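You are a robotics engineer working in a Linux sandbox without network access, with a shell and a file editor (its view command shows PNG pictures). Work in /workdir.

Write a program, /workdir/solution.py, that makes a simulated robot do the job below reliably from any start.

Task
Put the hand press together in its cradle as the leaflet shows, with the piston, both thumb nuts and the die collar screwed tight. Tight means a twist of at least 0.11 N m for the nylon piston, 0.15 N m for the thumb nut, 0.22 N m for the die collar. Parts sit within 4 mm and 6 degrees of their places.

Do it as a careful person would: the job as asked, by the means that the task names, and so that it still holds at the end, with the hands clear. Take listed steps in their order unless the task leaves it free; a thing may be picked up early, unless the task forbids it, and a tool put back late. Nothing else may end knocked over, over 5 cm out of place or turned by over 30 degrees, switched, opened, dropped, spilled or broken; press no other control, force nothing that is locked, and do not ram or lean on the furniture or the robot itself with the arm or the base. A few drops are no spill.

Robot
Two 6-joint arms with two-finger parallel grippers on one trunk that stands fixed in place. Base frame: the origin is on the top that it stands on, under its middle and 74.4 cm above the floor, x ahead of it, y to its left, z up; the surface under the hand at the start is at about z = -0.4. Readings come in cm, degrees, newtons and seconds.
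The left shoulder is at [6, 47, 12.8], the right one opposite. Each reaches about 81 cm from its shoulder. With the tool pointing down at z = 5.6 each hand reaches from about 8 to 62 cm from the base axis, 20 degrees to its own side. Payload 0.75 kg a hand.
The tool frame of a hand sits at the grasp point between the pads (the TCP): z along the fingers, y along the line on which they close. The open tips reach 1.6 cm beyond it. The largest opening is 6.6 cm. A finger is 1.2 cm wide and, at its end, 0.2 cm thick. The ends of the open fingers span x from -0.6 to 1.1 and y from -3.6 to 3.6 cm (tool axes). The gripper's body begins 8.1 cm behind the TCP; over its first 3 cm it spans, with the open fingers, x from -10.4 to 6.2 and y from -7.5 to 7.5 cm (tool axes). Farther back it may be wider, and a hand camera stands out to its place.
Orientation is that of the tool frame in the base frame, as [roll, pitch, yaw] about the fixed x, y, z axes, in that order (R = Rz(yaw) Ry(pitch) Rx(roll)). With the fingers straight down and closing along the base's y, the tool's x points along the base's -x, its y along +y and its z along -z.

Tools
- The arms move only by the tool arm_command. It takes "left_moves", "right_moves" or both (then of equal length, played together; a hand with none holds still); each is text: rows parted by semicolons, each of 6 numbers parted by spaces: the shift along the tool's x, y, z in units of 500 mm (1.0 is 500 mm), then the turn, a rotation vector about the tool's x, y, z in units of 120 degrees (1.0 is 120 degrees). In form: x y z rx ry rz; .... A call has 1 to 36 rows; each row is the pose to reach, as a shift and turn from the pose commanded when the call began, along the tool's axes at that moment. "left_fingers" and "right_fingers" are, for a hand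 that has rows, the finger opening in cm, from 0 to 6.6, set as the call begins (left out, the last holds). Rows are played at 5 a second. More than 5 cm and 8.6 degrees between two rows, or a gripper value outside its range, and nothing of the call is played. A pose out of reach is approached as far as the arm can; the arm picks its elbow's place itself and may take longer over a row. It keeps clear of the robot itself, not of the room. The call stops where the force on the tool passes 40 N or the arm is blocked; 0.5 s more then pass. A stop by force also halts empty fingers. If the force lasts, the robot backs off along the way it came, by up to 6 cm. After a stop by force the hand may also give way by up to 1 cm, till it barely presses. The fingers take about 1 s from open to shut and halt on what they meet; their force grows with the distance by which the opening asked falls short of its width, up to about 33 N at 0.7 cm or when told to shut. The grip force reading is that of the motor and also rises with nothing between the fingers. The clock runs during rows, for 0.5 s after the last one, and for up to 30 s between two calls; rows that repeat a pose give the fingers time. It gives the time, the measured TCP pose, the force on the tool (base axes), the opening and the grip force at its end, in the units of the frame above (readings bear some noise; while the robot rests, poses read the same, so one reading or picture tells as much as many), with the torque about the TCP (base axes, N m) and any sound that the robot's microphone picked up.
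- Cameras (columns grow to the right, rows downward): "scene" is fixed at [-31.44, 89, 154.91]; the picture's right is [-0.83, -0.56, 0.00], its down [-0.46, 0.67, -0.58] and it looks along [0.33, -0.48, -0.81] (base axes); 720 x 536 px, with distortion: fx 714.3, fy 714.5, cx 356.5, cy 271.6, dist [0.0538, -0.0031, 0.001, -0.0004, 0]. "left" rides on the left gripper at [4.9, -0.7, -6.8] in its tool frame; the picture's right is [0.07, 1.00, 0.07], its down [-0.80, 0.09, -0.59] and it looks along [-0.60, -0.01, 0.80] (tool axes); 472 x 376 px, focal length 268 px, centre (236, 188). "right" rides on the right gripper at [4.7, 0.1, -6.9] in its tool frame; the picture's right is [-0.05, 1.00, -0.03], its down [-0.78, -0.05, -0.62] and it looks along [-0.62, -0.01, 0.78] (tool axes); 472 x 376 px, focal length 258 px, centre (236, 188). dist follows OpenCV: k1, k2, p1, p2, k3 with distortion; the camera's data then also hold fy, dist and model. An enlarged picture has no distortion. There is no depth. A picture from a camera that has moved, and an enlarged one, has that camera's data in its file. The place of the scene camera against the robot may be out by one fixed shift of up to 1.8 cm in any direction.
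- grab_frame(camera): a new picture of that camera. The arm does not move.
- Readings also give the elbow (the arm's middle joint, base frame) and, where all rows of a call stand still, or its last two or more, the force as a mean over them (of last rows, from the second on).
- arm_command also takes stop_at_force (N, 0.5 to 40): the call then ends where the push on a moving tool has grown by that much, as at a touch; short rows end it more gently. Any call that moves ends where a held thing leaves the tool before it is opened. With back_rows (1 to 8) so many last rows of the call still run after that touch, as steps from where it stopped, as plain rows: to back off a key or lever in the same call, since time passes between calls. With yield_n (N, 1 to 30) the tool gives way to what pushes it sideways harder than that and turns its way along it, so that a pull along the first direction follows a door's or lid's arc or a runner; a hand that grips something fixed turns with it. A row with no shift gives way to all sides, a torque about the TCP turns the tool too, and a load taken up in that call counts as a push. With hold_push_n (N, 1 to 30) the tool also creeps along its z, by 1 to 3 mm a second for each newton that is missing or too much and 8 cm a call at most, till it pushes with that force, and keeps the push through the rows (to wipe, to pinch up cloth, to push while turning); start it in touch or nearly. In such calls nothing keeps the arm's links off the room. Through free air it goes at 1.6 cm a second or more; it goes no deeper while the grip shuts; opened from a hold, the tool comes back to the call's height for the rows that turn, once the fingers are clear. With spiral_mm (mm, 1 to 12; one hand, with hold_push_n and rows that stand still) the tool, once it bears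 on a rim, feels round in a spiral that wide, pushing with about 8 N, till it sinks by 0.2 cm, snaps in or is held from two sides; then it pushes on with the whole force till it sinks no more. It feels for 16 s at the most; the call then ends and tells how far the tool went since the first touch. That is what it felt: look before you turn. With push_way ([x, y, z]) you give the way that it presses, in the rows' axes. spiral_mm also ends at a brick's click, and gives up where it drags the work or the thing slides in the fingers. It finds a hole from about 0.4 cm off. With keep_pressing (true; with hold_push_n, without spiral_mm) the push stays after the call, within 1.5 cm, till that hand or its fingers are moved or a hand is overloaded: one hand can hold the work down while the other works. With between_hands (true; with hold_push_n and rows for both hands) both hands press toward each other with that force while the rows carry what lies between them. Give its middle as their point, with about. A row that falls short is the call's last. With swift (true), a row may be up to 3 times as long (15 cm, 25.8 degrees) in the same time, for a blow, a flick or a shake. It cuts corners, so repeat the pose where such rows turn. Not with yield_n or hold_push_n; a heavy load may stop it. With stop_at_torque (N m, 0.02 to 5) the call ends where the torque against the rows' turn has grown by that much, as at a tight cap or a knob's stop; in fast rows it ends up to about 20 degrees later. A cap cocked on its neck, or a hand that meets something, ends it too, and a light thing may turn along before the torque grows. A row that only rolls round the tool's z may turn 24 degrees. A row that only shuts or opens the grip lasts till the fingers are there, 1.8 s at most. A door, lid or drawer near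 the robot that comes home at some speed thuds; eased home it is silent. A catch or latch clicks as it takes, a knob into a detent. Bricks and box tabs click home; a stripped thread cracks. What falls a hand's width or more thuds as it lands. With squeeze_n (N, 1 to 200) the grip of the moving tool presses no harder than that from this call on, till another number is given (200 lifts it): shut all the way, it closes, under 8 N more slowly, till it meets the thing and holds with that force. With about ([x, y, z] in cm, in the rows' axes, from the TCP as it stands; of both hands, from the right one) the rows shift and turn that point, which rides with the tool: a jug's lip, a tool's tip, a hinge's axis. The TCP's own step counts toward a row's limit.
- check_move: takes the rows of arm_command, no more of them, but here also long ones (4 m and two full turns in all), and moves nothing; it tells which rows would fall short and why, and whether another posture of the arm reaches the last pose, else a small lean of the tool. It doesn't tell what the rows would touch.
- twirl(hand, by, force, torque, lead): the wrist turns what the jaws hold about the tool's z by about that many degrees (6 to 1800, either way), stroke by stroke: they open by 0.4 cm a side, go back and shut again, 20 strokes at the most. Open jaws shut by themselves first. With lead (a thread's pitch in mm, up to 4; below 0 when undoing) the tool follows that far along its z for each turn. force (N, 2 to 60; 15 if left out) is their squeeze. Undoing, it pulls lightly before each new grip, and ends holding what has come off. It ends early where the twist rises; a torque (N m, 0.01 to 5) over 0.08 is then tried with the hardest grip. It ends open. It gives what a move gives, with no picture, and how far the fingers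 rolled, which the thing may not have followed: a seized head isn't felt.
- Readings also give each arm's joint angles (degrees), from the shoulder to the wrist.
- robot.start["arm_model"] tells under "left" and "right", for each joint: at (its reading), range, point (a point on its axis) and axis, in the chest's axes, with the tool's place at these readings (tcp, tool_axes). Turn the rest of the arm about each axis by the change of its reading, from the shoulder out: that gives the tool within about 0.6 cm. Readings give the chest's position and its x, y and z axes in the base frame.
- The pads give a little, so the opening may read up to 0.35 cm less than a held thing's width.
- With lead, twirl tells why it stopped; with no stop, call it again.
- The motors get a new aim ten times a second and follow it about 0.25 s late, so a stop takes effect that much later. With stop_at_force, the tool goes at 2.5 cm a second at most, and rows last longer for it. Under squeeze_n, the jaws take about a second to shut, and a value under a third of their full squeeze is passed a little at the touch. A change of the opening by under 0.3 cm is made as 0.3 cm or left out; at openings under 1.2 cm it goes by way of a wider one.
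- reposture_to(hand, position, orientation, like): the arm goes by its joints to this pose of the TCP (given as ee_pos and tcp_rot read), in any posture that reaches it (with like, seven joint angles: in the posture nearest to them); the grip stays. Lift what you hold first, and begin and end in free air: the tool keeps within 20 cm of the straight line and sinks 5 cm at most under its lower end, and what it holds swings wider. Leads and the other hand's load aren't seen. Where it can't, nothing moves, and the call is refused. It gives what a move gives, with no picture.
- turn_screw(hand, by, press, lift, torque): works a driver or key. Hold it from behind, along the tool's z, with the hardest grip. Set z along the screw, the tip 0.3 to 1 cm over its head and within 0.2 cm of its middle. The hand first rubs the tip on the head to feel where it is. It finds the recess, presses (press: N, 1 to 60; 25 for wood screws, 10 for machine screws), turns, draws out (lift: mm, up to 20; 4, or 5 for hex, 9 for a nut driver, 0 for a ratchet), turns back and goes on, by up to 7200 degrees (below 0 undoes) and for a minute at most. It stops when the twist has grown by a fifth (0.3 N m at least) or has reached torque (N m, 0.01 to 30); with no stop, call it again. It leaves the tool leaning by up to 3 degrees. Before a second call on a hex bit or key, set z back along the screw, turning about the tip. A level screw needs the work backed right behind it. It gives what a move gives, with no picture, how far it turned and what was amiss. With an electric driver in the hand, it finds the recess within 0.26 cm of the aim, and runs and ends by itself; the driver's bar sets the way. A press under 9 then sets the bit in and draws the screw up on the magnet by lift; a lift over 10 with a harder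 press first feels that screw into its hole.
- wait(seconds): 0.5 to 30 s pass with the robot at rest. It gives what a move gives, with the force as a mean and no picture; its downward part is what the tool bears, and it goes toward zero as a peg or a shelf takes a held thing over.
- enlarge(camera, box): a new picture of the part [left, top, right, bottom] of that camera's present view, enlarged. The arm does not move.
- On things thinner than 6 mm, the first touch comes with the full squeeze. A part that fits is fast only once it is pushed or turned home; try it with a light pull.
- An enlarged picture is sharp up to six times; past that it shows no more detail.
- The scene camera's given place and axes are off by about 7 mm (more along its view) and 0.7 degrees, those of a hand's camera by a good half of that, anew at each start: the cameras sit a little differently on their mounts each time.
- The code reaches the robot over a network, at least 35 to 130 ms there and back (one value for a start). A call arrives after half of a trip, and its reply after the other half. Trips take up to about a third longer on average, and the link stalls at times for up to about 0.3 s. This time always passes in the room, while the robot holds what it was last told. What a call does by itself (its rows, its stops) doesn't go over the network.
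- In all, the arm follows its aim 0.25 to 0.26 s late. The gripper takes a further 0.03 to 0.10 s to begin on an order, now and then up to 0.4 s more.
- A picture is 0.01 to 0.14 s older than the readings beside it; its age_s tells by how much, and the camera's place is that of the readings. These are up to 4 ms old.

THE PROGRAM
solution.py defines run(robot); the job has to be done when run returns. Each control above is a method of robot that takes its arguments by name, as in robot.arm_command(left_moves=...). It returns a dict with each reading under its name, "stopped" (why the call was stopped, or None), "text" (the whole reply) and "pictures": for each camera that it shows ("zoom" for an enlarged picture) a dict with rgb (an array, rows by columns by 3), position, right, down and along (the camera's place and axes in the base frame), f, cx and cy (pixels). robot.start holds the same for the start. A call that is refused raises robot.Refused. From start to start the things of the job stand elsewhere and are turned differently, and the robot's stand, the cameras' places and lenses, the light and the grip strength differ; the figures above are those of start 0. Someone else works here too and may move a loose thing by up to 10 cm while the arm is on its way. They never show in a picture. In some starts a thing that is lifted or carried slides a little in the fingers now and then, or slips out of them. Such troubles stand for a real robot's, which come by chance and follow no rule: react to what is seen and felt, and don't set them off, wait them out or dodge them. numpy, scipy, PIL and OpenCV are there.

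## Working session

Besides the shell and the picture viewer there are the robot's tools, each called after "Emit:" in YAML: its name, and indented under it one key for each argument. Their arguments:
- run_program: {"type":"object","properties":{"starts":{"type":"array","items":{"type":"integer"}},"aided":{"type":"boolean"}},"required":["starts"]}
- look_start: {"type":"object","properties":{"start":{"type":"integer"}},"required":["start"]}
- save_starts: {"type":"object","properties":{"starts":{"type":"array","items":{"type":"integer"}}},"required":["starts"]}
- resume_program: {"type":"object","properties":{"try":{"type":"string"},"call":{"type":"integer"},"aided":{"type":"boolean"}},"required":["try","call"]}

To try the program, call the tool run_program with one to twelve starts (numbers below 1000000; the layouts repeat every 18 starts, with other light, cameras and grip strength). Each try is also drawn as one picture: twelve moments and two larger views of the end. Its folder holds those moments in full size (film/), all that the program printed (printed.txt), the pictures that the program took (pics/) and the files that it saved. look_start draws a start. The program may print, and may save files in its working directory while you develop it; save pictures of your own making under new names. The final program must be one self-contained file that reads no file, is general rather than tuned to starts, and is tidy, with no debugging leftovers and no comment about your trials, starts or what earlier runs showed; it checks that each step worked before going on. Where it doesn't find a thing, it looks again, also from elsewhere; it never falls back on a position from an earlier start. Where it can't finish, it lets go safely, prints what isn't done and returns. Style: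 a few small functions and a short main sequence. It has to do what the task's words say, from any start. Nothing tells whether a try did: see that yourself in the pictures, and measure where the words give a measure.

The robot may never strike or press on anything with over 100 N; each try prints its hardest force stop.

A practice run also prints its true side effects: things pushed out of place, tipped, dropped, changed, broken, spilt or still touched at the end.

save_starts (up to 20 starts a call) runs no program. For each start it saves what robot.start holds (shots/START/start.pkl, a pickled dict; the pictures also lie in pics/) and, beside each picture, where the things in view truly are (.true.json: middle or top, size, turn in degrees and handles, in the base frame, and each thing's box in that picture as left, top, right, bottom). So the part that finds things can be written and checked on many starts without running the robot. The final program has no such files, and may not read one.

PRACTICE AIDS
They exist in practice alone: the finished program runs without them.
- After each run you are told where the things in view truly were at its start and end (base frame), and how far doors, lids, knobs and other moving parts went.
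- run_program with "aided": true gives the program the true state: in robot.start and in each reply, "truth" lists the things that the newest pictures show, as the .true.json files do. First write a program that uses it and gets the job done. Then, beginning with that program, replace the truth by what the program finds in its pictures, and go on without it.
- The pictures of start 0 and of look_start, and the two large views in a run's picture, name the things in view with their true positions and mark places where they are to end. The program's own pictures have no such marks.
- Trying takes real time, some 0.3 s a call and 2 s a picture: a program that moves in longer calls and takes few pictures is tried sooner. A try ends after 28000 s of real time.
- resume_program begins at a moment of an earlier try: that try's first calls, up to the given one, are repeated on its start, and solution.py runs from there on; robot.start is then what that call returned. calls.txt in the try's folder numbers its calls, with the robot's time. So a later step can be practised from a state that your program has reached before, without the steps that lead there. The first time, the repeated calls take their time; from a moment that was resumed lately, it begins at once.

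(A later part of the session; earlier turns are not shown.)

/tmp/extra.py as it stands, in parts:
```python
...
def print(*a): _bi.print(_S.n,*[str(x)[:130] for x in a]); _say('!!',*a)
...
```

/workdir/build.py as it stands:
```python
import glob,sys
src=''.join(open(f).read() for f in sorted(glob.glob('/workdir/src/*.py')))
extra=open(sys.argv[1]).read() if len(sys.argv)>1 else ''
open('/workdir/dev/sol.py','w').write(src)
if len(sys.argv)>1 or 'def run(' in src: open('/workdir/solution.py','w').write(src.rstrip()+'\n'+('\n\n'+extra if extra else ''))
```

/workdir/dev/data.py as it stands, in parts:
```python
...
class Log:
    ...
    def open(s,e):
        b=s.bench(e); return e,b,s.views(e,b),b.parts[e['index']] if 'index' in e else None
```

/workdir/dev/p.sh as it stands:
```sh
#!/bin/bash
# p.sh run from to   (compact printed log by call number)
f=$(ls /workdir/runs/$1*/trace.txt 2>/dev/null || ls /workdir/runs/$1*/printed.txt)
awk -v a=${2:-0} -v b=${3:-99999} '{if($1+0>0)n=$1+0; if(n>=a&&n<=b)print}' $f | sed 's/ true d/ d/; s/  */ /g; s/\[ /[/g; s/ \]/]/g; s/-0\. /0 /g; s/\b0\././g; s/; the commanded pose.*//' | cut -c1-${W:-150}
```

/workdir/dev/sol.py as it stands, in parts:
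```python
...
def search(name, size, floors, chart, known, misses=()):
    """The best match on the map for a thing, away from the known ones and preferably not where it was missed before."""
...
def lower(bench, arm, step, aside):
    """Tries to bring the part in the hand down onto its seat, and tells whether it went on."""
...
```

Emit:
run_program:
  starts: [334,347,348,349,350,351,352,353,354,355,356,357]
  aided: true

```text
start 334: the program ran to its end; ended at 2972 s after 2251 calls; force stops 0; side effects: none; picture: runs/062_start334/film.png
truly, at the start (base frame, cm): pale press bar middle [26.2, 51.2, 2.8], turned 92.0 degrees; brass barrel middle [41.5, -8.7, 3.3], turned 88.0 degrees; dark press bar middle [37.6, 51.3, 2.2], turned 95.0 degrees; steel die middle [40.7, -20.8, 0.9], turned 177.0 degrees; nylon piston middle [49.4, -28.4, 1.2], turned -41.0 degrees; thumb nut middle [27.4, -31.7, 0.2], turned -124.0 degrees; thumb nut middle [50.6, -20.8, 0.4], turned 92.0 degrees; die collar middle [42.5, -28.5, 1.0], turned -128.0 degrees; brass parts board middle [39.1, -19.5, 0.6], turned -89.0 degrees; press cradle middle [29.4, 11.4, 3.9], turned -87.0 degrees; ribbed bar board middle [32.6, 51.4, 0.5], turned -89.0 degrees; hand press leaflet middle [62.6, 9.0, 12.7], turned -81.0 degrees
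truly, at the end (base frame, cm): pale press bar middle [29.4, 11.3, 4.8], turned -87.0 degrees; brass barrel middle [29.4, 11.4, 9.2], turned 93.0 degrees; dark press bar middle [29.4, 11.4, 7.1], turned 93.0 degrees; steel die middle [29.3, 11.4, 12.5], turned -121.0 degrees; thumb nut middle [29.1, 16.3, 8.5], turned 144.0 degrees; thumb nut middle [29.6, 6.5, 8.5], turned 119.0 degrees; die collar middle [29.4, 11.4, 12.2], turned 106.0 degrees; ribbed bar board middle [32.6, 51.4, 0.5], turned -89.0 degrees; brass parts board middle [39.1, -19.5, 0.6], turned -89.0 degrees; press cradle middle [29.4, 11.4, 3.9], turned -87.0 degrees; pink food colour bottle middle [51.4, -72.5, 40.1], turned -87.0 degrees; lid middle [51.4, -72.5, 44.5], turned -87.0 degrees
2031 collar: the collar was not where it was expected
2249 The press is put together.
2251 end real 3336 cpu 96 rss 437

start 347: the program ran to its end; ended at 2656 s after 2099 calls; force stops 0; side effects: none; picture: runs/062_start347/film.png
truly, at the start (base frame, cm): pale press bar middle [26.3, 48.0, 2.7], turned 96.0 degrees; brass barrel middle [31.7, -29.6, 3.7], turned -5.0 degrees; dark press bar middle [35.9, 46.5, 2.0], turned 90.0 degrees; steel die middle [35.4, -13.6, 1.1], turned -171.0 degrees; nylon piston middle [44.3, -33.2, 1.5], turned 28.0 degrees; thumb nut middle [27.4, -13.5, 1.1], turned 152.0 degrees; thumb nut middle [42.2, -14.4, 1.1], turned 48.0 degrees; die collar middle [44.1, -18.1, 1.2], turned -113.0 degrees; press cradle middle [25.7, 9.9, 4.4], turned -87.0 degrees; brass parts board middle [34.8, -23.6, 0.7], turned -99.0 degrees; hand press leaflet middle [59.7, 4.1, 12.8], turned -91.0 degrees; ribbed bar board middle [30.4, 47.4, 0.5], turned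 -99.0 degrees
truly, at the end (base frame, cm): pale press bar middle [25.7, 9.9, 5.3], turned 93.0 degrees; brass barrel middle [25.7, 10.0, 10.1], turned 92.0 degrees; dark press bar middle [25.7, 10.0, 7.8], turned 93.0 degrees; steel die middle [25.7, 9.9, 13.6], turned -142.0 degrees; thumb nut middle [25.9, 4.7, 9.3], turned -15.0 degrees; thumb nut middle [25.5, 15.2, 9.3], turned -151.0 degrees; die collar middle [25.7, 10.0, 13.3], turned 79.0 degrees; ribbed bar board middle [30.4, 47.4, 0.5], turned -99.0 degrees; brass parts board middle [34.8, -23.6, 0.7], turned -99.0 degrees; pink food colour bottle middle [48.2, -73.9, 40.2], turned -87.0 degrees; press cradle middle [25.7, 9.9, 4.4], turned -87.0 degrees
1288 nut: the right arm was stopped: stopped in row 4 (right hand): the held thing left the tool; the commanded pose is now the measure
2097 The press is put together.
2099 end real 3132 cpu 92 rss 438

start 348: the program ran to its end; ended at 2431 s after 1956 calls; force stops 0; side effects: none; picture: runs/062_start348/film.png
truly, at the start (base frame, cm): pale press bar middle [20.8, 16.0, 2.5], turned 126.0 degrees; brass barrel middle [40.6, -40.2, 3.0], turned -109.0 degrees; dark press bar middle [29.8, 22.5, 1.9], turned -54.0 degrees; steel die middle [32.1, -38.7, 0.6], turned 43.0 degrees; nylon piston middle [34.7, -53.9, 0.9], turned 121.0 degrees; thumb nut middle [49.5, -35.4, 0.6], turned 123.0 degrees; thumb nut middle [37.3, -61.4, -0.2], turned -77.0 degrees; die collar middle [45.0, -55.3, 0.7], turned 39.0 degrees; brass parts board middle [42.6, -45.6, 0.2], turned -80.0 degrees; ribbed bar board middle [24.9, 19.0, 0.2], turned -54.0 degrees; press cradle middle [29.9, -17.3, 3.6], turned -80.0 degrees; hand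 press leaflet middle [61.5, -15.2, 12.4], turned -81.0 degrees
truly, at the end (base frame, cm): pale press bar middle [29.9, -17.1, 4.5], turned 100.0 degrees; brass barrel middle [29.9, -17.0, 8.9], turned -82.0 degrees; dark press bar middle [29.9, -17.0, 6.8], turned -80.0 degrees; steel die middle [29.9, -17.0, 12.2], turned 32.0 degrees; thumb nut middle [30.6, -21.9, 8.2], turned -146.0 degrees; thumb nut middle [29.2, -12.2, 8.2], turned 51.0 degrees; die collar middle [29.9, -17.0, 11.9], turned 122.0 degrees; brass parts board middle [42.5, -45.5, 0.2], turned -80.0 degrees; ribbed bar board middle [24.9, 19.0, 0.2], turned -54.0 degrees; press cradle middle [29.9, -17.2, 3.6], turned -80.0 degrees
1319 nut: the nut was not where it was expected
1954 The press is put together.
1956 end real 2928 cpu 81 rss 438

start 349: the program ran to its end; ended at 2493 s after 1990 calls; force stops 0; side effects: none; picture: runs/062_start349/film.png
truly, at the start (base frame, cm): pale press bar middle [30.0, 40.1, 3.4], turned 91.0 degrees; brass barrel middle [40.1, -19.6, 3.9], turned -90.0 degrees; dark press bar middle [39.0, 38.4, 2.7], turned -99.0 degrees; steel die middle [35.1, -41.3, 1.6], turned -177.0 degrees; nylon piston middle [46.5, -29.3, 2.2], turned -106.0 degrees; thumb nut middle [48.4, -35.4, 1.6], turned 176.0 degrees; thumb nut middle [45.6, -38.9, 1.6], turned 7.0 degrees; die collar middle [48.1, -42.8, 1.6], turned 48.0 degrees; press cradle middle [29.3, -1.8, 4.7], turned -89.0 degrees; brass parts board middle [38.7, -34.0, 1.2], turned -78.0 degrees; ribbed bar board middle [34.0, 39.3, 1.0], turned -99.0 degrees; hand press leaflet middle [61.0, 1.6, 13.3], turned -85.0 degrees
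truly, at the end (base frame, cm): pale press bar middle [29.3, -2.0, 5.6], turned 91.0 degrees; brass barrel middle [29.3, -2.0, 10.3], turned 92.0 degrees; dark press bar middle [29.3, -2.0, 8.1], turned -89.0 degrees; steel die middle [29.3, -2.0, 13.7], turned -115.0 degrees; thumb nut middle [29.1, 3.1, 9.5], turned -107.0 degrees; thumb nut middle [29.5, -7.2, 9.5], turned 40.0 degrees; die collar middle [29.3, -2.0, 13.4], turned -46.0 degrees; ribbed bar board middle [34.0, 39.3, 1.0], turned -99.0 degrees; brass parts board middle [38.6, -34.0, 1.2], turned -79.0 degrees
1989 The press is put together.
1990 end real 2900 cpu 81 rss 437

start 350: the program ran to its end; ended at 3000 s after 2344 calls; force stops 0; side effects: none; picture: runs/062_start350/film.png
truly, at the start (base frame, cm): pale press bar middle [26.6, 45.6, 3.2], turned 80.0 degrees; brass barrel middle [39.6, -19.6, 3.9], turned 116.0 degrees; dark press bar middle [39.1, 42.0, 2.6], turned 102.0 degrees; steel die middle [44.8, -14.1, 1.2], turned 140.0 degrees; nylon piston middle [25.6, -37.3, 1.3], turned -79.0 degrees; thumb nut middle [29.2, -15.6, 1.5], turned 170.0 degrees; thumb nut middle [32.1, -25.6, 1.5], turned -47.0 degrees; die collar middle [31.0, -36.0, 0.8], turned 103.0 degrees; press cradle middle [25.0, 8.2, 4.6], turned -87.0 degrees; brass parts board middle [34.4, -21.8, 1.1], turned -87.0 degrees; ribbed bar board middle [32.1, 43.9, 1.0], turned -91.0 degrees; hand press leaflet middle [57.6, 3.4, 13.3], turned -90.0 degrees
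truly, at the end (base frame, cm): pale press bar middle [25.0, 8.1, 5.4], turned -87.0 degrees; brass barrel middle [25.0, 8.2, 9.9], turned 92.0 degrees; dark press bar middle [25.0, 8.2, 7.8], turned 93.0 degrees; steel die middle [25.0, 8.2, 13.2], turned 31.0 degrees; thumb nut middle [25.2, 3.2, 9.1], turned -17.0 degrees; thumb nut middle [24.8, 13.1, 9.1], turned -179.0 degrees; die collar middle [25.0, 8.2, 12.9], turned 53.0 degrees; ribbed bar board middle [32.1, 43.9, 1.0], turned -91.0 degrees; brass parts board middle [33.9, -22.1, 1.1], turned -87.0 degrees; press cradle middle [25.0, 8.2, 4.6], turned -87.0 degrees
2342 The press is put together.
2344 end real 3267 cpu 107 rss 438

start 351: the program ran to its end; ended at 3651 s after 2950 calls; force stops 0; side effects: none; picture: runs/062_start351/film.png
truly, at the start (base frame, cm): pale press bar middle [23.4, 40.1, 2.5], turned 99.0 degrees; brass barrel middle [38.7, -32.4, 3.1], turned 172.0 degrees; dark press bar middle [31.7, 39.4, 1.9], turned 103.0 degrees; steel die middle [24.2, -22.4, 0.7], turned 66.0 degrees; nylon piston middle [29.6, -39.5, 1.4], turned 18.0 degrees; thumb nut middle [17.3, -22.5, 0.0], turned 92.0 degrees; thumb nut middle [36.7, -38.0, 0.7], turned 140.0 degrees; die collar middle [39.0, -24.8, 0.8], turned 35.0 degrees; brass parts board middle [29.7, -29.3, 0.3], turned -94.0 degrees; press cradle middle [23.3, 3.6, 3.8], turned -93.0 degrees; ribbed bar board middle [28.5, 39.9, 0.2], turned -92.0 degrees; hand press leaflet middle [56.2, 1.4, 12.5], turned -99.0 degrees
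truly, at the end (base frame, cm): pale press bar middle [23.3, 3.8, 4.7], turned -93.0 degrees; brass barrel middle [23.3, 3.8, 9.2], turned 86.0 degrees; dark press bar middle [23.3, 3.8, 7.1], turned 86.0 degrees; steel die middle [23.3, 3.9, 12.6], turned 2.0 degrees; thumb nut middle [22.9, -1.2, 8.5], turned -20.0 degrees; thumb nut middle [23.7, 8.8, 8.5], turned 86.0 degrees; die collar middle [23.3, 3.8, 12.3], turned 54.0 degrees; ribbed bar board middle [28.5, 39.9, 0.2], turned -92.0 degrees; brass parts board middle [29.7, -29.3, 0.4], turned -94.0 degrees
340 piston: the piston was not where it was expected
1808 nut: the nut was not where it was expected
2569 collar: the collar was not where it was expected
2735 collar: the collar was not where it was expected
2948 The press is put together.
2950 end real 4326 cpu 187 rss 438

start 352: the program ran to its end; ended at 3599 s after 2749 calls; force stops 0; side effects: none; picture: runs/062_start352/film.png
truly, at the start (base frame, cm): pale press bar middle [26.2, 51.2, 2.8], turned 92.0 degrees; brass barrel middle [41.5, -8.7, 3.3], turned 88.0 degrees; dark press bar middle [37.6, 51.3, 2.2], turned 95.0 degrees; steel die middle [40.7, -20.8, 0.9], turned 177.0 degrees; nylon piston middle [49.4, -28.4, 1.2], turned -41.0 degrees; thumb nut middle [27.4, -31.7, 0.2], turned -124.0 degrees; thumb nut middle [50.6, -20.8, 0.4], turned 92.0 degrees; die collar middle [42.5, -28.5, 1.0], turned -128.0 degrees; press cradle middle [29.4, 11.4, 3.9], turned -87.0 degrees; ribbed bar board middle [32.6, 51.4, 0.5], turned -89.0 degrees; hand press leaflet middle [62.6, 9.0, 12.7], turned -81.0 degrees
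truly, at the end (base frame, cm): pale press bar middle [29.4, 11.4, 4.8], turned -87.0 degrees; brass barrel middle [29.4, 11.5, 9.2], turned 92.0 degrees; dark press bar middle [29.4, 11.5, 7.1], turned 93.0 degrees; steel die middle [29.4, 11.5, 12.5], turned -129.0 degrees; thumb nut middle [29.3, 16.4, 8.5], turned 125.0 degrees; thumb nut middle [29.6, 6.6, 8.5], turned 175.0 degrees; die collar middle [29.4, 11.5, 12.2], turned 141.0 degrees; ribbed bar board middle [32.6, 51.4, 0.5], turned -89.0 degrees; brass parts board middle [39.1, -19.6, 0.6], turned -89.0 degrees; press cradle middle [29.4, 11.4, 3.9], turned -87.0 degrees
1031 nut: the left arm was stopped: stopped in row 3 (left hand): the held thing left the tool; the commanded pose is now the measured 
1516 nut: the left arm was stopped: stopped in row 1 (left hand): the held thing left the tool; the commanded pose is now the measured 
1588 nut: the nut was not where it was expected
1792 nut: the left arm was stopped: stopped in row 7 (left hand): the held thing left the tool; the commanded pose is now the measured 
1856 nut: the nut was not where it was expected
2747 The press is put together.
2749 end real 3905 cpu 140 rss 438

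start 353: the program ran to its end; ended at 2489 s after 2029 calls; force stops 0; side effects: none; picture: runs/062_start353/film.png
truly, at the start (base frame, cm): pale press bar middle [23.7, 37.4, 3.0], turned 98.0 degrees; brass barrel middle [43.2, -22.7, 3.9], turned 85.0 degrees; dark press bar middle [34.4, 36.9, 2.3], turned 74.0 degrees; steel die middle [28.4, -34.7, 1.4], turned 85.0 degrees; nylon piston middle [37.7, -34.9, 2.1], turned -24.0 degrees; thumb nut middle [41.6, -45.0, 1.4], turned 143.0 degrees; thumb nut middle [29.2, -21.8, 1.4], turned 168.0 degrees; die collar middle [29.0, -45.0, 1.4], turned 143.0 degrees; press cradle middle [26.7, -2.2, 4.6], turned -87.0 degrees; hand press leaflet middle [58.6, 3.8, 13.0], turned -86.0 degrees; ribbed bar board middle [27.4, 37.2, 0.7], turned -95.0 degrees; brass parts board middle [35.6, -33.7, 1.0], turned -87.0 degrees
truly, at the end (base frame, cm): pale press bar middle [26.7, -2.3, 5.6], turned -87.0 degrees; brass barrel middle [26.7, -2.4, 10.4], turned -87.0 degrees; dark press bar middle [26.7, -2.4, 8.1], turned 93.0 degrees; steel die middle [26.7, -2.4, 14.0], turned 140.0 degrees; thumb nut middle [26.5, 2.9, 9.6], turned -125.0 degrees; thumb nut middle [27.0, -7.7, 9.6], turned 118.0 degrees; die collar middle [26.7, -2.4, 13.6], turned -10.0 degrees; ribbed bar board middle [27.4, 37.2, 0.7], turned -95.0 degrees; brass parts board middle [35.6, -33.7, 1.0], turned -87.0 degrees
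1745 die: the right arm was stopped: stopped in row 7 (right hand): the held thing left the tool; the commanded pose is now the measure
1790 die: the die was not where it was expected
2027 The press is put together.
2029 end real 2942 cpu 84 rss 440

start 354: the program ran to its end; ended at 2876 s after 2293 calls; force stops 0; side effects: none; picture: runs/062_start354/film.png
truly, at the start (base frame, cm): pale press bar middle [26.5, 42.9, 3.2], turned -103.0 degrees; brass barrel middle [45.9, -25.6, 3.7], turned 96.0 degrees; dark press bar middle [37.6, 40.9, 2.6], turned 73.0 degrees; steel die middle [30.3, -21.2, 1.3], turned -36.0 degrees; nylon piston middle [26.0, -31.4, 1.6], turned -142.0 degrees; thumb nut middle [28.7, -24.4, 1.3], turned -19.0 degrees; thumb nut middle [37.8, -40.9, 1.3], turned 124.0 degrees; press cradle middle [32.9, 1.7, 4.4], turned -107.0 degrees; ribbed bar board middle [31.3, 41.8, 0.9], turned -103.0 degrees; brass parts board middle [36.6, -31.6, 0.9], turned -91.0 degrees; hand press leaflet middle [61.1, 5.2, 13.0], turned -91.0 degrees
truly, at the end (base frame, cm): pale press bar middle [32.8, 1.7, 5.2], turned -107.0 degrees; brass barrel middle [32.8, 1.6, 9.7], turned 72.0 degrees; dark press bar middle [32.8, 1.6, 7.6], turned -107.0 degrees; steel die middle [32.8, 1.6, 13.1], turned -145.0 degrees; thumb nut middle [31.3, -3.1, 9.0], turned -102.0 degrees; thumb nut middle [34.3, 6.4, 9.0], turned 67.0 degrees; die collar middle [32.8, 1.6, 12.7], turned 113.0 degrees; ribbed bar board middle [31.3, 41.8, 0.9], turned -103.0 degrees; brass parts board middle [36.6, -31.6, 0.9], turned -91.0 degrees
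709 barrel: the left arm was stopped: stopped in row 4 (left hand): the held thing left the tool; the commanded pose is now the measur
788 barrel: the barrel was not where it was expected
1291 nut: the nut was not where it was expected
2291 The press is put together.
2293 end real 3398 cpu 200 rss 438

start 355: the program ran to its end; ended at 2822 s after 2247 calls; force stops 0; side effects: none; picture: runs/062_start355/film.png
truly, at the start (base frame, cm): pale press bar middle [36.6, 40.7, 3.2], turned -111.0 degrees; brass barrel middle [41.4, -23.0, 3.7], turned -89.0 degrees; dark press bar middle [45.7, 40.3, 2.6], turned 84.0 degrees; steel die middle [19.2, -28.2, 0.7], turned 73.0 degrees; nylon piston middle [33.0, -18.1, 2.0], turned -144.0 degrees; thumb nut middle [24.2, -20.9, 1.4], turned -156.0 degrees; thumb nut middle [18.0, -36.9, 0.7], turned 151.0 degrees; die collar middle [28.4, -33.6, 1.5], turned 108.0 degrees; ribbed bar board middle [40.8, 40.7, 1.0], turned -96.0 degrees; press cradle middle [33.6, 3.3, 4.4], turned -124.0 degrees; brass parts board middle [31.9, -27.3, 1.1], turned -96.0 degrees; hand press leaflet middle [59.2, -3.6, 13.2], turned -101.0 degrees
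truly, at the end (base frame, cm): pale press bar middle [33.7, 3.5, 5.2], turned 57.0 degrees; brass barrel middle [33.7, 3.6, 9.6], turned -122.0 degrees; dark press bar middle [33.7, 3.6, 7.5], turned 56.0 degrees; steel die middle [33.7, 3.6, 12.8], turned 121.0 degrees; thumb nut middle [36.3, 7.6, 8.8], turned 47.0 degrees; thumb nut middle [31.1, -0.5, 8.8], turned 146.0 degrees; die collar middle [33.7, 3.6, 12.5], turned -157.0 degrees; ribbed bar board middle [40.8, 40.7, 1.0], turned -96.0 degrees; brass parts board middle [31.9, -27.3, 1.1], turned -96.0 degrees
2245 The press is put together.
2247 end real 3407 cpu 90 rss 437

start 356: the program ran to its end; ended at 2578 s after 2050 calls; force stops 0; side effects: none; picture: runs/062_start356/film.png
truly, at the start (base frame, cm): pale press bar middle [15.4, 21.0, 2.5], turned 101.0 degrees; brass barrel middle [44.5, -38.6, 3.3], turned 102.0 degrees; dark press bar middle [24.0, 22.7, 1.9], turned 98.0 degrees; steel die middle [39.5, -54.9, 0.9], turned -54.0 degrees; nylon piston middle [43.6, -50.3, 1.6], turned -122.0 degrees; thumb nut middle [32.3, -56.8, 0.9], turned -126.0 degrees; thumb nut middle [32.6, -36.6, 0.9], turned -5.0 degrees; die collar middle [23.9, -36.6, 0.6], turned -58.0 degrees; press cradle middle [25.4, -14.9, 4.0], turned -79.0 degrees; hand press leaflet middle [54.4, -6.5, 12.6], turned -79.0 degrees; brass parts board middle [36.4, -46.0, 0.5], turned -77.0 degrees; ribbed bar board middle [19.1, 21.8, 0.3], turned -79.0 degrees
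truly, at the end (base frame, cm): pale press bar middle [25.4, -15.0, 4.8], turned -79.0 degrees; brass barrel middle [25.4, -15.0, 9.4], turned 99.0 degrees; dark press bar middle [25.4, -15.0, 7.2], turned 100.0 degrees; steel die middle [25.4, -15.1, 12.7], turned 17.0 degrees; thumb nut middle [26.2, -19.9, 8.6], turned 33.0 degrees; thumb nut middle [24.6, -10.1, 8.6], turned 145.0 degrees; die collar middle [25.4, -15.0, 12.4], turned 49.0 degrees; brass parts board middle [36.4, -46.0, 0.5], turned -77.0 degrees; ribbed bar board middle [19.1, 21.8, 0.3], turned -79.0 degrees; press cradle middle [25.4, -14.9, 4.0], turned -79.0 degrees
386 piston: the right arm was stopped: stopped in row 5 (right hand): the held thing left the tool; the commanded pose is now the meas
431 piston: the piston was not where it was expected
874 dark bar: the right arm was stopped: stopped in row 5 (right hand): the held thing left the tool; the commanded pose is now the me
2048 The press is put together.
2050 end real 3186 cpu 85 rss 438

start 357: the program ran to its end; ended at 2226 s after 1780 calls; force stops 0; side effects: none; picture: runs/062_start357/film.png
truly, at the start (base frame, cm): pale press bar middle [27.2, 32.0, 2.3], turned 97.0 degrees; brass barrel middle [37.9, -40.8, 3.3], turned 110.0 degrees; dark press bar middle [35.3, 33.3, 1.6], turned 97.0 degrees; steel die middle [42.9, -31.1, 0.7], turned -115.0 degrees; nylon piston middle [25.7, -39.7, 1.4], turned -21.0 degrees; thumb nut middle [24.0, -30.5, 0.7], turned 22.0 degrees; thumb nut middle [42.4, -36.2, 0.7], turned -94.0 degrees; die collar middle [24.6, -48.4, 0.7], turned -168.0 degrees; press cradle middle [28.9, -5.1, 4.0], turned -87.0 degrees; ribbed bar board middle [32.3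, 32.4, 0.0], turned -78.0 degrees; hand press leaflet middle [59.2, 1.5, 12.3], turned -97.0 degrees; brass parts board middle [32.2, -42.7, 0.3], turned -91.0 degrees
truly, at the end (base frame, cm): pale press bar middle [29.0, -5.1, 4.9], turned -87.0 degrees; brass barrel middle [29.0, -5.1, 9.8], turned -88.0 degrees; dark press bar middle [29.0, -5.1, 7.4], turned 92.0 degrees; steel die middle [29.0, -5.1, 13.3], turned -83.0 degrees; thumb nut middle [28.8, 0.3, 8.9], turned 149.0 degrees; thumb nut middle [29.1, -10.4, 8.9], turned 79.0 degrees; die collar middle [29.0, -5.1, 13.0], turned -150.0 degrees; brass parts board middle [32.0, -42.7, 0.3], turned -92.0 degrees; ribbed bar board middle [32.3, 32.4, 0.0], turned -78.0 degrees
1778 The press is put together.
1780 end real 2513 cpu 67 rss 437
```

```bash
cd /workdir && python3 - <<'E'
import glob,re
for f in sorted(glob.glob('/workdir/runs/062_start*/trace.txt')):
    out=[];last=None
    for l in open(f):
        w=l.split()
        if len(w)>3 and w[2]=='tighten': last=w[3]
        if len(w)>4 and w[2]=='finish' and 'True' in l and w[3] in('piston','nut','collar'):
            z=re.search(r'\[([^\]]*)\]',l).group(1).split()[2]; out.append('%s %s (z%s)'%(w[3],last,z))
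    txt=open(f).read()
    print(f.split('/')[-2][9:],' | '.join(out),'CRACK' if 'crack' in txt else '')
E
W=140 dev/p.sh 062_start351 2520 2800 | grep -v "stroke\|home\|sink"; grep -c "lower.*False" runs/062_start*/trace.txt | tr '\n' ' '
```

```text
334 piston 0.21 (z0.03) | nut 0.26 (z0.07) | nut 0.24 (z0.) | nut 0.21 (z0.04) | collar 0.26 (z0.01) 
347 piston 0.23 (z0.07) | nut 0.26 (z0.07) | nut 0.21 (z0.06) | nut 0.22 (z0.03) | collar 0.33 (z0.01) 
348 piston 0.20 (z0.01) | nut 0.25 (z-0.03) | nut 0.21 (z-0.02) | nut 0.22 (z-0.04) | collar 0.39 (z-0.) 
349 piston 0.22 (z0.01) | nut 0.21 (z0.04) | nut 0.22 (z0.05) | nut 0.23 (z0.05) | collar 0.48 (z-0.01) 
350 piston 0.27 (z0.05) | nut 0.43 (z-0.02) | nut 0.21 (z0.01) | nut 0.35 (z-0.01) | collar 0.31 (z-0.01) 
351 piston 0.20 (z0.) | nut 0.28 (z-0.) | nut 0.22 (z-0.28) | nut 0.31 (z-0.05) | collar 0.28 (z-0.05) 
352 piston 0.37 (z0.06) | nut 0.23 (z0.01) | nut 0.23 (z-0.) | nut 0.27 (z0.05) | collar 0.38 (z-0.01) 
353 piston 0.17 (z0.06) | nut 0.20 (z0.06) | nut 0.37 (z0.07) | nut 0.25 (z0.04) | collar 0.35 (z-0.01) 
354 piston 0.16 (z-0.02) | nut 0.25 (z0.08) | nut 0.27 (z-0.09) | nut 0.21 (z0.03) | collar 0.31 (z0.02) 
355 piston 0.22 (z-0.01) | nut 0.23 (z-0.02) | nut 0.26 (z0.07) | nut 0.22 (z0.) | collar 0.26 (z-0.01) 
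356 piston 0.21 (z-0.01) | nut 0.32 (z0.06) | nut 0.22 (z0.02) | nut 0.30 (z0.07) | collar 0.32 (z0.) 
357 piston 0.38 (z0.02) | nut 0.22 (z0.08) | nut 0.30 (z0.05) | nut 0.24 (z0.06) | collar 0.41 (z-0.02) 
2522 3093 see l cradle 3 m0.71 at [22.99 3.83 4.16] moved [.02 .01 .04] tilt .2 d[-.3 .2 .4] tilt 0 yaw -93.0
2522 3093 see l die 3 m0.77 at [23. 3.6 12.94] moved [-.01 -.01 -.3] tilt .3 d[-.3 .2 .3] tilt 0 yaw 2.0
2522 3093 finish die True [-.01 .01 -.09] tilt .3 yaw -28.6
2522 3093 ===== collar real 3735
2522 3093 attempt
2533 3116 see r collar 3 m0.41 at [39.06 -24.64 .68] moved [.06 .04 -.28] tilt 1.9 d[.1 .2 -.1] tilt 0 yaw 35.0
2569 3142 scan 7
2569 3142 seek collar [39.02 -24.69 .91] tilt 0 m0.81 [39.02 -24.69 .91] d[. .1 .1] tilt 0 yaw 35.0
2569 3142 !! collar: the collar was not where it was expected
2569 3142 attempt
2577 3157 see r collar 3 m0.41 at [39.09 -24.64 .67] moved [.07 .05 -.24] tilt .4 d[.1 .2 -.1] tilt 0 yaw 35.0
2735 3314 scan 30
2735 3314 seek collar [39.01 -24.68 .95] tilt 1 m0.82 [39.01 -24.68 .95] d[. .1 .2] tilt 0 yaw 35.0
2735 3314 !! collar: the collar was not where it was expected
2735 3314 attempt
2746 3367 see r collar 3 m0.41 at [39.06 -24.63 .67] moved [.06 .04 -.28] tilt 1.1 d[.1 .2 -.1] tilt 0 yaw 35.0
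2749 3367 pick right collar lean 0 strain 4.1
2755 3380 see r collar 1 m0.73 at [38.98 -24.71 .96] moved [-.08 -.08 .29] tilt 1.4 d[0 .1 .2] tilt 0 yaw 35.0
2766 3393 hand collar m0.62 open -.18 shift [.08 .09 -.31] turn [-.3 1.2 .5] d[0 .1 .3] tilt 2 yaw 35.0
2773 3403 hand collar m0.55 open -.18 shift [-.02 .02 -.01] turn [.1 0 .2] d[.1 . .5] tilt 14 yaw 166.0
2781 3414 set down collar [11.88 -6.01 .19]
2781 3414 attempt
runs/062_start334/trace.txt:0 runs/062_start347/trace.txt:0 runs/062_start348/trace.txt:0 runs/062_start349/trace.txt:0 runs/062_start350/trace.txt:0 runs/062_start351/trace.txt:3 runs/062_start352/trace.txt:0 runs/062_start353/trace.txt:0 runs/062_start354/trace.txt:0 runs/062_start355/trace.txt:2 runs/062_start356/trace.txt:0 runs/062_start357/trace.txt:0 
```

```bash
cd /workdir && python3 build.py && diff solution.py dev/solution_058.py; grep -n "open(\|pickle\|truth\|_TRIES\|trace" solution.py; cp solution.py dev/solution_063.py; wc -l solution.py
```

```text
972,975d971
<     if best.match < 0.6 and thing not in bench.press[1:] and thing.radius > 10 and len(views) > 1:
<         # A long thing that has slid along its length still fits its long edges in the old place.
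<         slides = [thing.pose @ pose((x, 0, 0)) for x in np.linspace(-10.5, 10.5, 15)]
<         best = improved(best, slides, 0.05, *terms, others=others)
1433c1429
< ATTEMPTS = 20
---
> ATTEMPTS = 15
1588 solution.py
```

Emit:
run_program:
  starts: [358,359,360,361,362,363]

```text
start 358: the program ran to its end; ended at 2817 s after 2174 calls; force stops 0; side effects: none; picture: runs/063_start358/film.png
truly, at the start (base frame, cm): pale press bar middle [28.3, 48.1, 2.8], turned -122.0 degrees; brass barrel middle [36.2, -19.5, 3.4], turned -157.0 degrees; dark press bar middle [37.5, 43.8, 2.2], turned -124.0 degrees; steel die middle [29.4, -14.3, 1.1], turned -55.0 degrees; nylon piston middle [19.9, -30.1, 1.7], turned 72.0 degrees; thumb nut middle [25.5, -46.4, 0.4], turned -2.0 degrees; thumb nut middle [19.6, -16.8, 1.1], turned 64.0 degrees; die collar middle [16.7, -38.3, 0.4], turned 9.0 degrees; press cradle middle [28.3, 6.6, 4.1], turned -97.0 degrees; ribbed bar board middle [32.9, 46.0, 0.6], turned -115.0 degrees; brass parts board middle [28.4, -24.6, 0.7], turned -93.0 degrees; hand press leaflet middle [58.2, -0.5, 12.9], turned -91.0 degrees
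truly, at the end (base frame, cm): pale press bar middle [28.3, 6.5, 4.9], turned 83.0 degrees; brass barrel middle [28.4, 6.6, 9.3], turned 82.0 degrees; dark press bar middle [28.3, 6.5, 7.2], turned 83.0 degrees; steel die middle [28.4, 6.6, 12.5], turned 88.0 degrees; thumb nut middle [29.1, 11.3, 8.5], turned -33.0 degrees; thumb nut middle [27.7, 1.8, 8.5], turned 140.0 degrees; die collar middle [28.4, 6.6, 12.2], turned -8.0 degrees; ribbed bar board middle [32.9, 46.0, 0.6], turned -115.0 degrees; brass parts board middle [28.3, -24.8, 0.7], turned -94.0 degrees
nut: the nut was not where it was expected
The press is put together.

start 359: the program ran to its end; ended at 3221 s after 2525 calls; force stops 0; side effects: none; picture: runs/063_start359/film.png
truly, at the start (base frame, cm): pale press bar middle [33.5, 44.6, 2.5], turned -75.0 degrees; brass barrel middle [32.9, -17.4, 3.2], turned 46.0 degrees; dark press bar middle [42.0, 47.0, 1.9], turned 88.0 degrees; steel die middle [17.3, -31.4, 0.8], turned 93.0 degrees; nylon piston middle [31.2, -33.8, 1.4], turned 80.0 degrees; thumb nut middle [23.0, -21.4, 0.8], turned 178.0 degrees; thumb nut middle [13.3, -13.4, 0.0], turned -81.0 degrees; die collar middle [23.5, -33.1, 0.8], turned -106.0 degrees; press cradle middle [27.0, 8.6, 3.9], turned -115.0 degrees; ribbed bar board middle [37.7, 45.6, 0.3], turned -89.0 degrees; hand press leaflet middle [54.5, -5.0, 12.5], turned -104.0 degrees; brass parts board middle [23.4, -24.5, 0.4], turned -98.0 degrees
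truly, at the end (base frame, cm): pale press bar middle [27.0, 8.7, 4.8], turned -115.0 degrees; brass barrel middle [27.0, 8.8, 9.4], turned 64.0 degrees; dark press bar middle [27.1, 8.8, 7.2], turned -115.0 degrees; steel die middle [27.0, 8.8, 12.8], turned 57.0 degrees; nylon piston middle [27.0, 8.7, 8.2], turned -82.0 degrees; thumb nut middle [29.3, 13.3, 8.6], turned 6.0 degrees; thumb nut middle [24.8, 4.2, 8.6], turned -38.0 degrees; die collar middle [27.0, 8.8, 12.4], turned 173.0 degrees; ribbed bar board middle [37.7, 45.6, 0.3], turned -89.0 degrees; brass parts board middle [23.3, -24.8, 0.4], turned -99.0 degrees; pink food colour bottle middle [20.4, -76.8, 39.9], turned -103.0 degrees; press cradle middle [27.0, 8.6, 3.9], turned -115.0 degrees
nut: the nut has moved
nut: the nut was not where it was expected
The press is put together.

start 360: the program ran to its end; ended at 2386 s after 1957 calls; force stops 0; side effects: none; picture: runs/063_start360/film.png
truly, at the start (base frame, cm): pale press bar middle [28.2, 40.1, 3.0], turned 90.0 degrees; brass barrel middle [44.0, -22.4, 3.2], turned -86.0 degrees; dark press bar middle [37.1, 38.8, 2.3], turned -90.0 degrees; steel die middle [24.0, -32.3, 1.1], turned -36.0 degrees; nylon piston middle [38.6, -38.0, 1.7], turned 60.0 degrees; thumb nut middle [32.4, -30.2, 1.1], turned 130.0 degrees; thumb nut middle [26.9, -25.8, 1.1], turned -135.0 degrees; die collar middle [29.5, -43.7, 1.2], turned -104.0 degrees; press cradle middle [28.6, -1.7, 4.1], turned -90.0 degrees; ribbed bar board middle [32.0, 39.4, 0.7], turned -97.0 degrees; brass parts board middle [34.2, -33.4, 0.7], turned -80.0 degrees; hand press leaflet middle [62.0, -9.2, 12.9], turned -95.0 degrees
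truly, at the end (base frame, cm): pale press bar middle [28.6, -1.7, 5.0], turned 90.0 degrees; brass barrel middle [28.6, -1.8, 9.5], turned -91.0 degrees; dark press bar middle [28.6, -1.8, 7.3], turned -90.0 degrees; steel die middle [28.5, -1.8, 12.8], turned -160.0 degrees; thumb nut middle [28.5, -6.7, 8.7], turned -121.0 degrees; thumb nut middle [28.6, 3.1, 8.7], turned -56.0 degrees; die collar middle [28.6, -1.8, 12.4], turned -66.0 degrees; ribbed bar board middle [32.0, 39.4, 0.7], turned -97.0 degrees; brass parts board middle [34.2, -33.4, 0.7], turned -80.0 degrees
barrel: the fingers did not get round the barrel
The press is put together.

start 361: the program ran to its end; ended at 3056 s after 2652 calls; force stops 0; side effects: none; picture: runs/063_start361/film.png
truly, at the start (base frame, cm): pale press bar middle [30.8, 41.9, 3.0], turned 75.0 degrees; brass barrel middle [37.7, -17.8, 4.1], turned 38.0 degrees; dark press bar middle [40.7, 35.6, 2.4], turned 77.0 degrees; steel die middle [25.2, -34.8, 1.5], turned 40.0 degrees; nylon piston middle [31.3, -35.2, 2.2], turned -142.0 degrees; thumb nut middle [20.8, -24.5, 1.5], turned 76.0 degrees; thumb nut middle [19.1, -34.0, 1.5], turned 139.0 degrees; die collar middle [38.8, -35.4, 1.4], turned 57.0 degrees; brass parts board middle [28.4, -28.3, 1.1], turned -98.0 degrees; press cradle middle [26.0, 4.4, 4.8], turned -98.0 degrees; ribbed bar board middle [36.4, 39.1, 0.8], turned -116.0 degrees; hand press leaflet middle [59.5, 3.4, 13.1], turned -101.0 degrees
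truly, at the end (base frame, cm): pale press bar middle [26.0, 4.2, 5.7], turned -98.0 degrees; brass barrel middle [26.0, 4.2, 10.5], turned -99.0 degrees; dark press bar middle [26.0, 4.2, 8.2], turned 82.0 degrees; steel die middle [26.0, 4.1, 14.1], turned -62.0 degrees; thumb nut middle [26.9, 9.4, 9.7], turned -90.0 degrees; thumb nut middle [25.2, -1.1, 9.7], turned 110.0 degrees; die collar middle [26.0, 4.2, 13.8], turned 9.0 degrees; ribbed bar board middle [36.4, 39.1, 0.8], turned -116.0 degrees; brass parts board middle [28.4, -28.3, 1.1], turned -98.0 degrees
nut: the nut was not where it was expected
The press is put together.

start 362: the program ran to its end; ended at 2466 s after 2054 calls; force stops 0; side effects: none; picture: runs/063_start362/film.png
truly, at the start (base frame, cm): pale press bar middle [16.9, 24.3, 3.2], turned 78.0 degrees; brass barrel middle [43.5, -33.6, 3.8], turned -54.0 degrees; dark press bar middle [26.9, 21.6, 2.5], turned 73.0 degrees; steel die middle [49.5, -56.7, 0.7], turned 147.0 degrees; nylon piston middle [43.0, -50.7, 2.1], turned -71.0 degrees; thumb nut middle [27.5, -34.5, 0.7], turned -27.0 degrees; thumb nut middle [49.1, -44.9, 1.4], turned -118.0 degrees; die collar middle [34.3, -43.0, 1.5], turned -64.0 degrees; press cradle middle [26.8, -14.7, 4.5], turned -81.0 degrees; ribbed bar board middle [21.4, 21.5, 0.9], turned -105.0 degrees; hand press leaflet middle [58.6, -4.2, 13.2], turned -86.0 degrees; brass parts board middle [40.8, -43.5, 1.1], turned -82.0 degrees
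truly, at the end (base frame, cm): pale press bar middle [26.8, -14.6, 5.3], turned 99.0 degrees; brass barrel middle [26.8, -14.5, 9.8], turned -82.0 degrees; dark press bar middle [26.8, -14.5, 7.7], turned 99.0 degrees; steel die middle [26.8, -14.5, 13.1], turned -151.0 degrees; thumb nut middle [26.2, -9.6, 9.1], turned 21.0 degrees; thumb nut middle [27.5, -19.4, 9.1], turned 6.0 degrees; die collar middle [26.8, -14.5, 12.8], turned -89.0 degrees; brass parts board middle [40.9, -43.5, 1.1], turned -82.0 degrees; ribbed bar board middle [21.4, 21.5, 0.9], turned -105.0 degrees; press cradle middle [26.9, -14.7, 4.5], turned -81.0 degrees
nut: the fingers did not get round the nut
nut: the fingers did not get round the nut
The press is put together.

start 363: the program ran to its end; ended at 2516 s after 2015 calls; force stops 0; side effects: none; picture: runs/063_start363/film.png
truly, at the start (base frame, cm): pale press bar middle [22.8, 28.0, 2.9], turned 84.0 degrees; brass barrel middle [44.8, -48.2, 3.6], turned 96.0 degrees; dark press bar middle [33.3, 26.8, 2.3], turned 66.0 degrees; steel die middle [26.7, -42.0, 1.2], turned 116.0 degrees; nylon piston middle [30.2, -33.6, 1.9], turned -28.0 degrees; thumb nut middle [33.4, -40.7, 1.2], turned 132.0 degrees; thumb nut middle [36.3, -32.2, 1.2], turned 148.0 degrees; die collar middle [46.6, -34.6, 1.0], turned -124.0 degrees; press cradle middle [32.7, -10.6, 4.3], turned -93.0 degrees; brass parts board middle [35.8, -41.6, 0.9], turned -83.0 degrees; ribbed bar board middle [28.1, 27.4, 0.7], turned -96.0 degrees; hand press leaflet middle [64.0, -5.2, 13.0], turned -89.0 degrees
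truly, at the end (base frame, cm): pale press bar middle [32.7, -10.6, 5.2], turned -93.0 degrees; brass barrel middle [32.7, -10.6, 9.7], turned -92.0 degrees; dark press bar middle [32.7, -10.6, 7.5], turned -93.0 degrees; steel die middle [32.7, -10.6, 13.0], turned 114.0 degrees; thumb nut middle [32.6, -15.6, 8.9], turned -57.0 degrees; thumb nut middle [32.9, -5.7, 8.9], turned -110.0 degrees; die collar middle [32.7, -10.6, 12.7], turned 51.0 degrees; brass parts board middle [35.4, -41.5, 0.9], turned -85.0 degrees; ribbed bar board middle [28.1, 27.4, 0.7], turned -96.0 degrees; press cradle middle [32.7, -10.6, 4.3], turned -93.0 degrees
dark bar: the dark bar tips in the fingers
dark bar: the right arm was stopped: stopped in row 5 (right hand): the held thing left the tool; the commanded pose is now the measured one
The press is put together.
```

```bash
cd /workdir; cmp solution.py dev/solution_063.py
```

```text
(no output)
```

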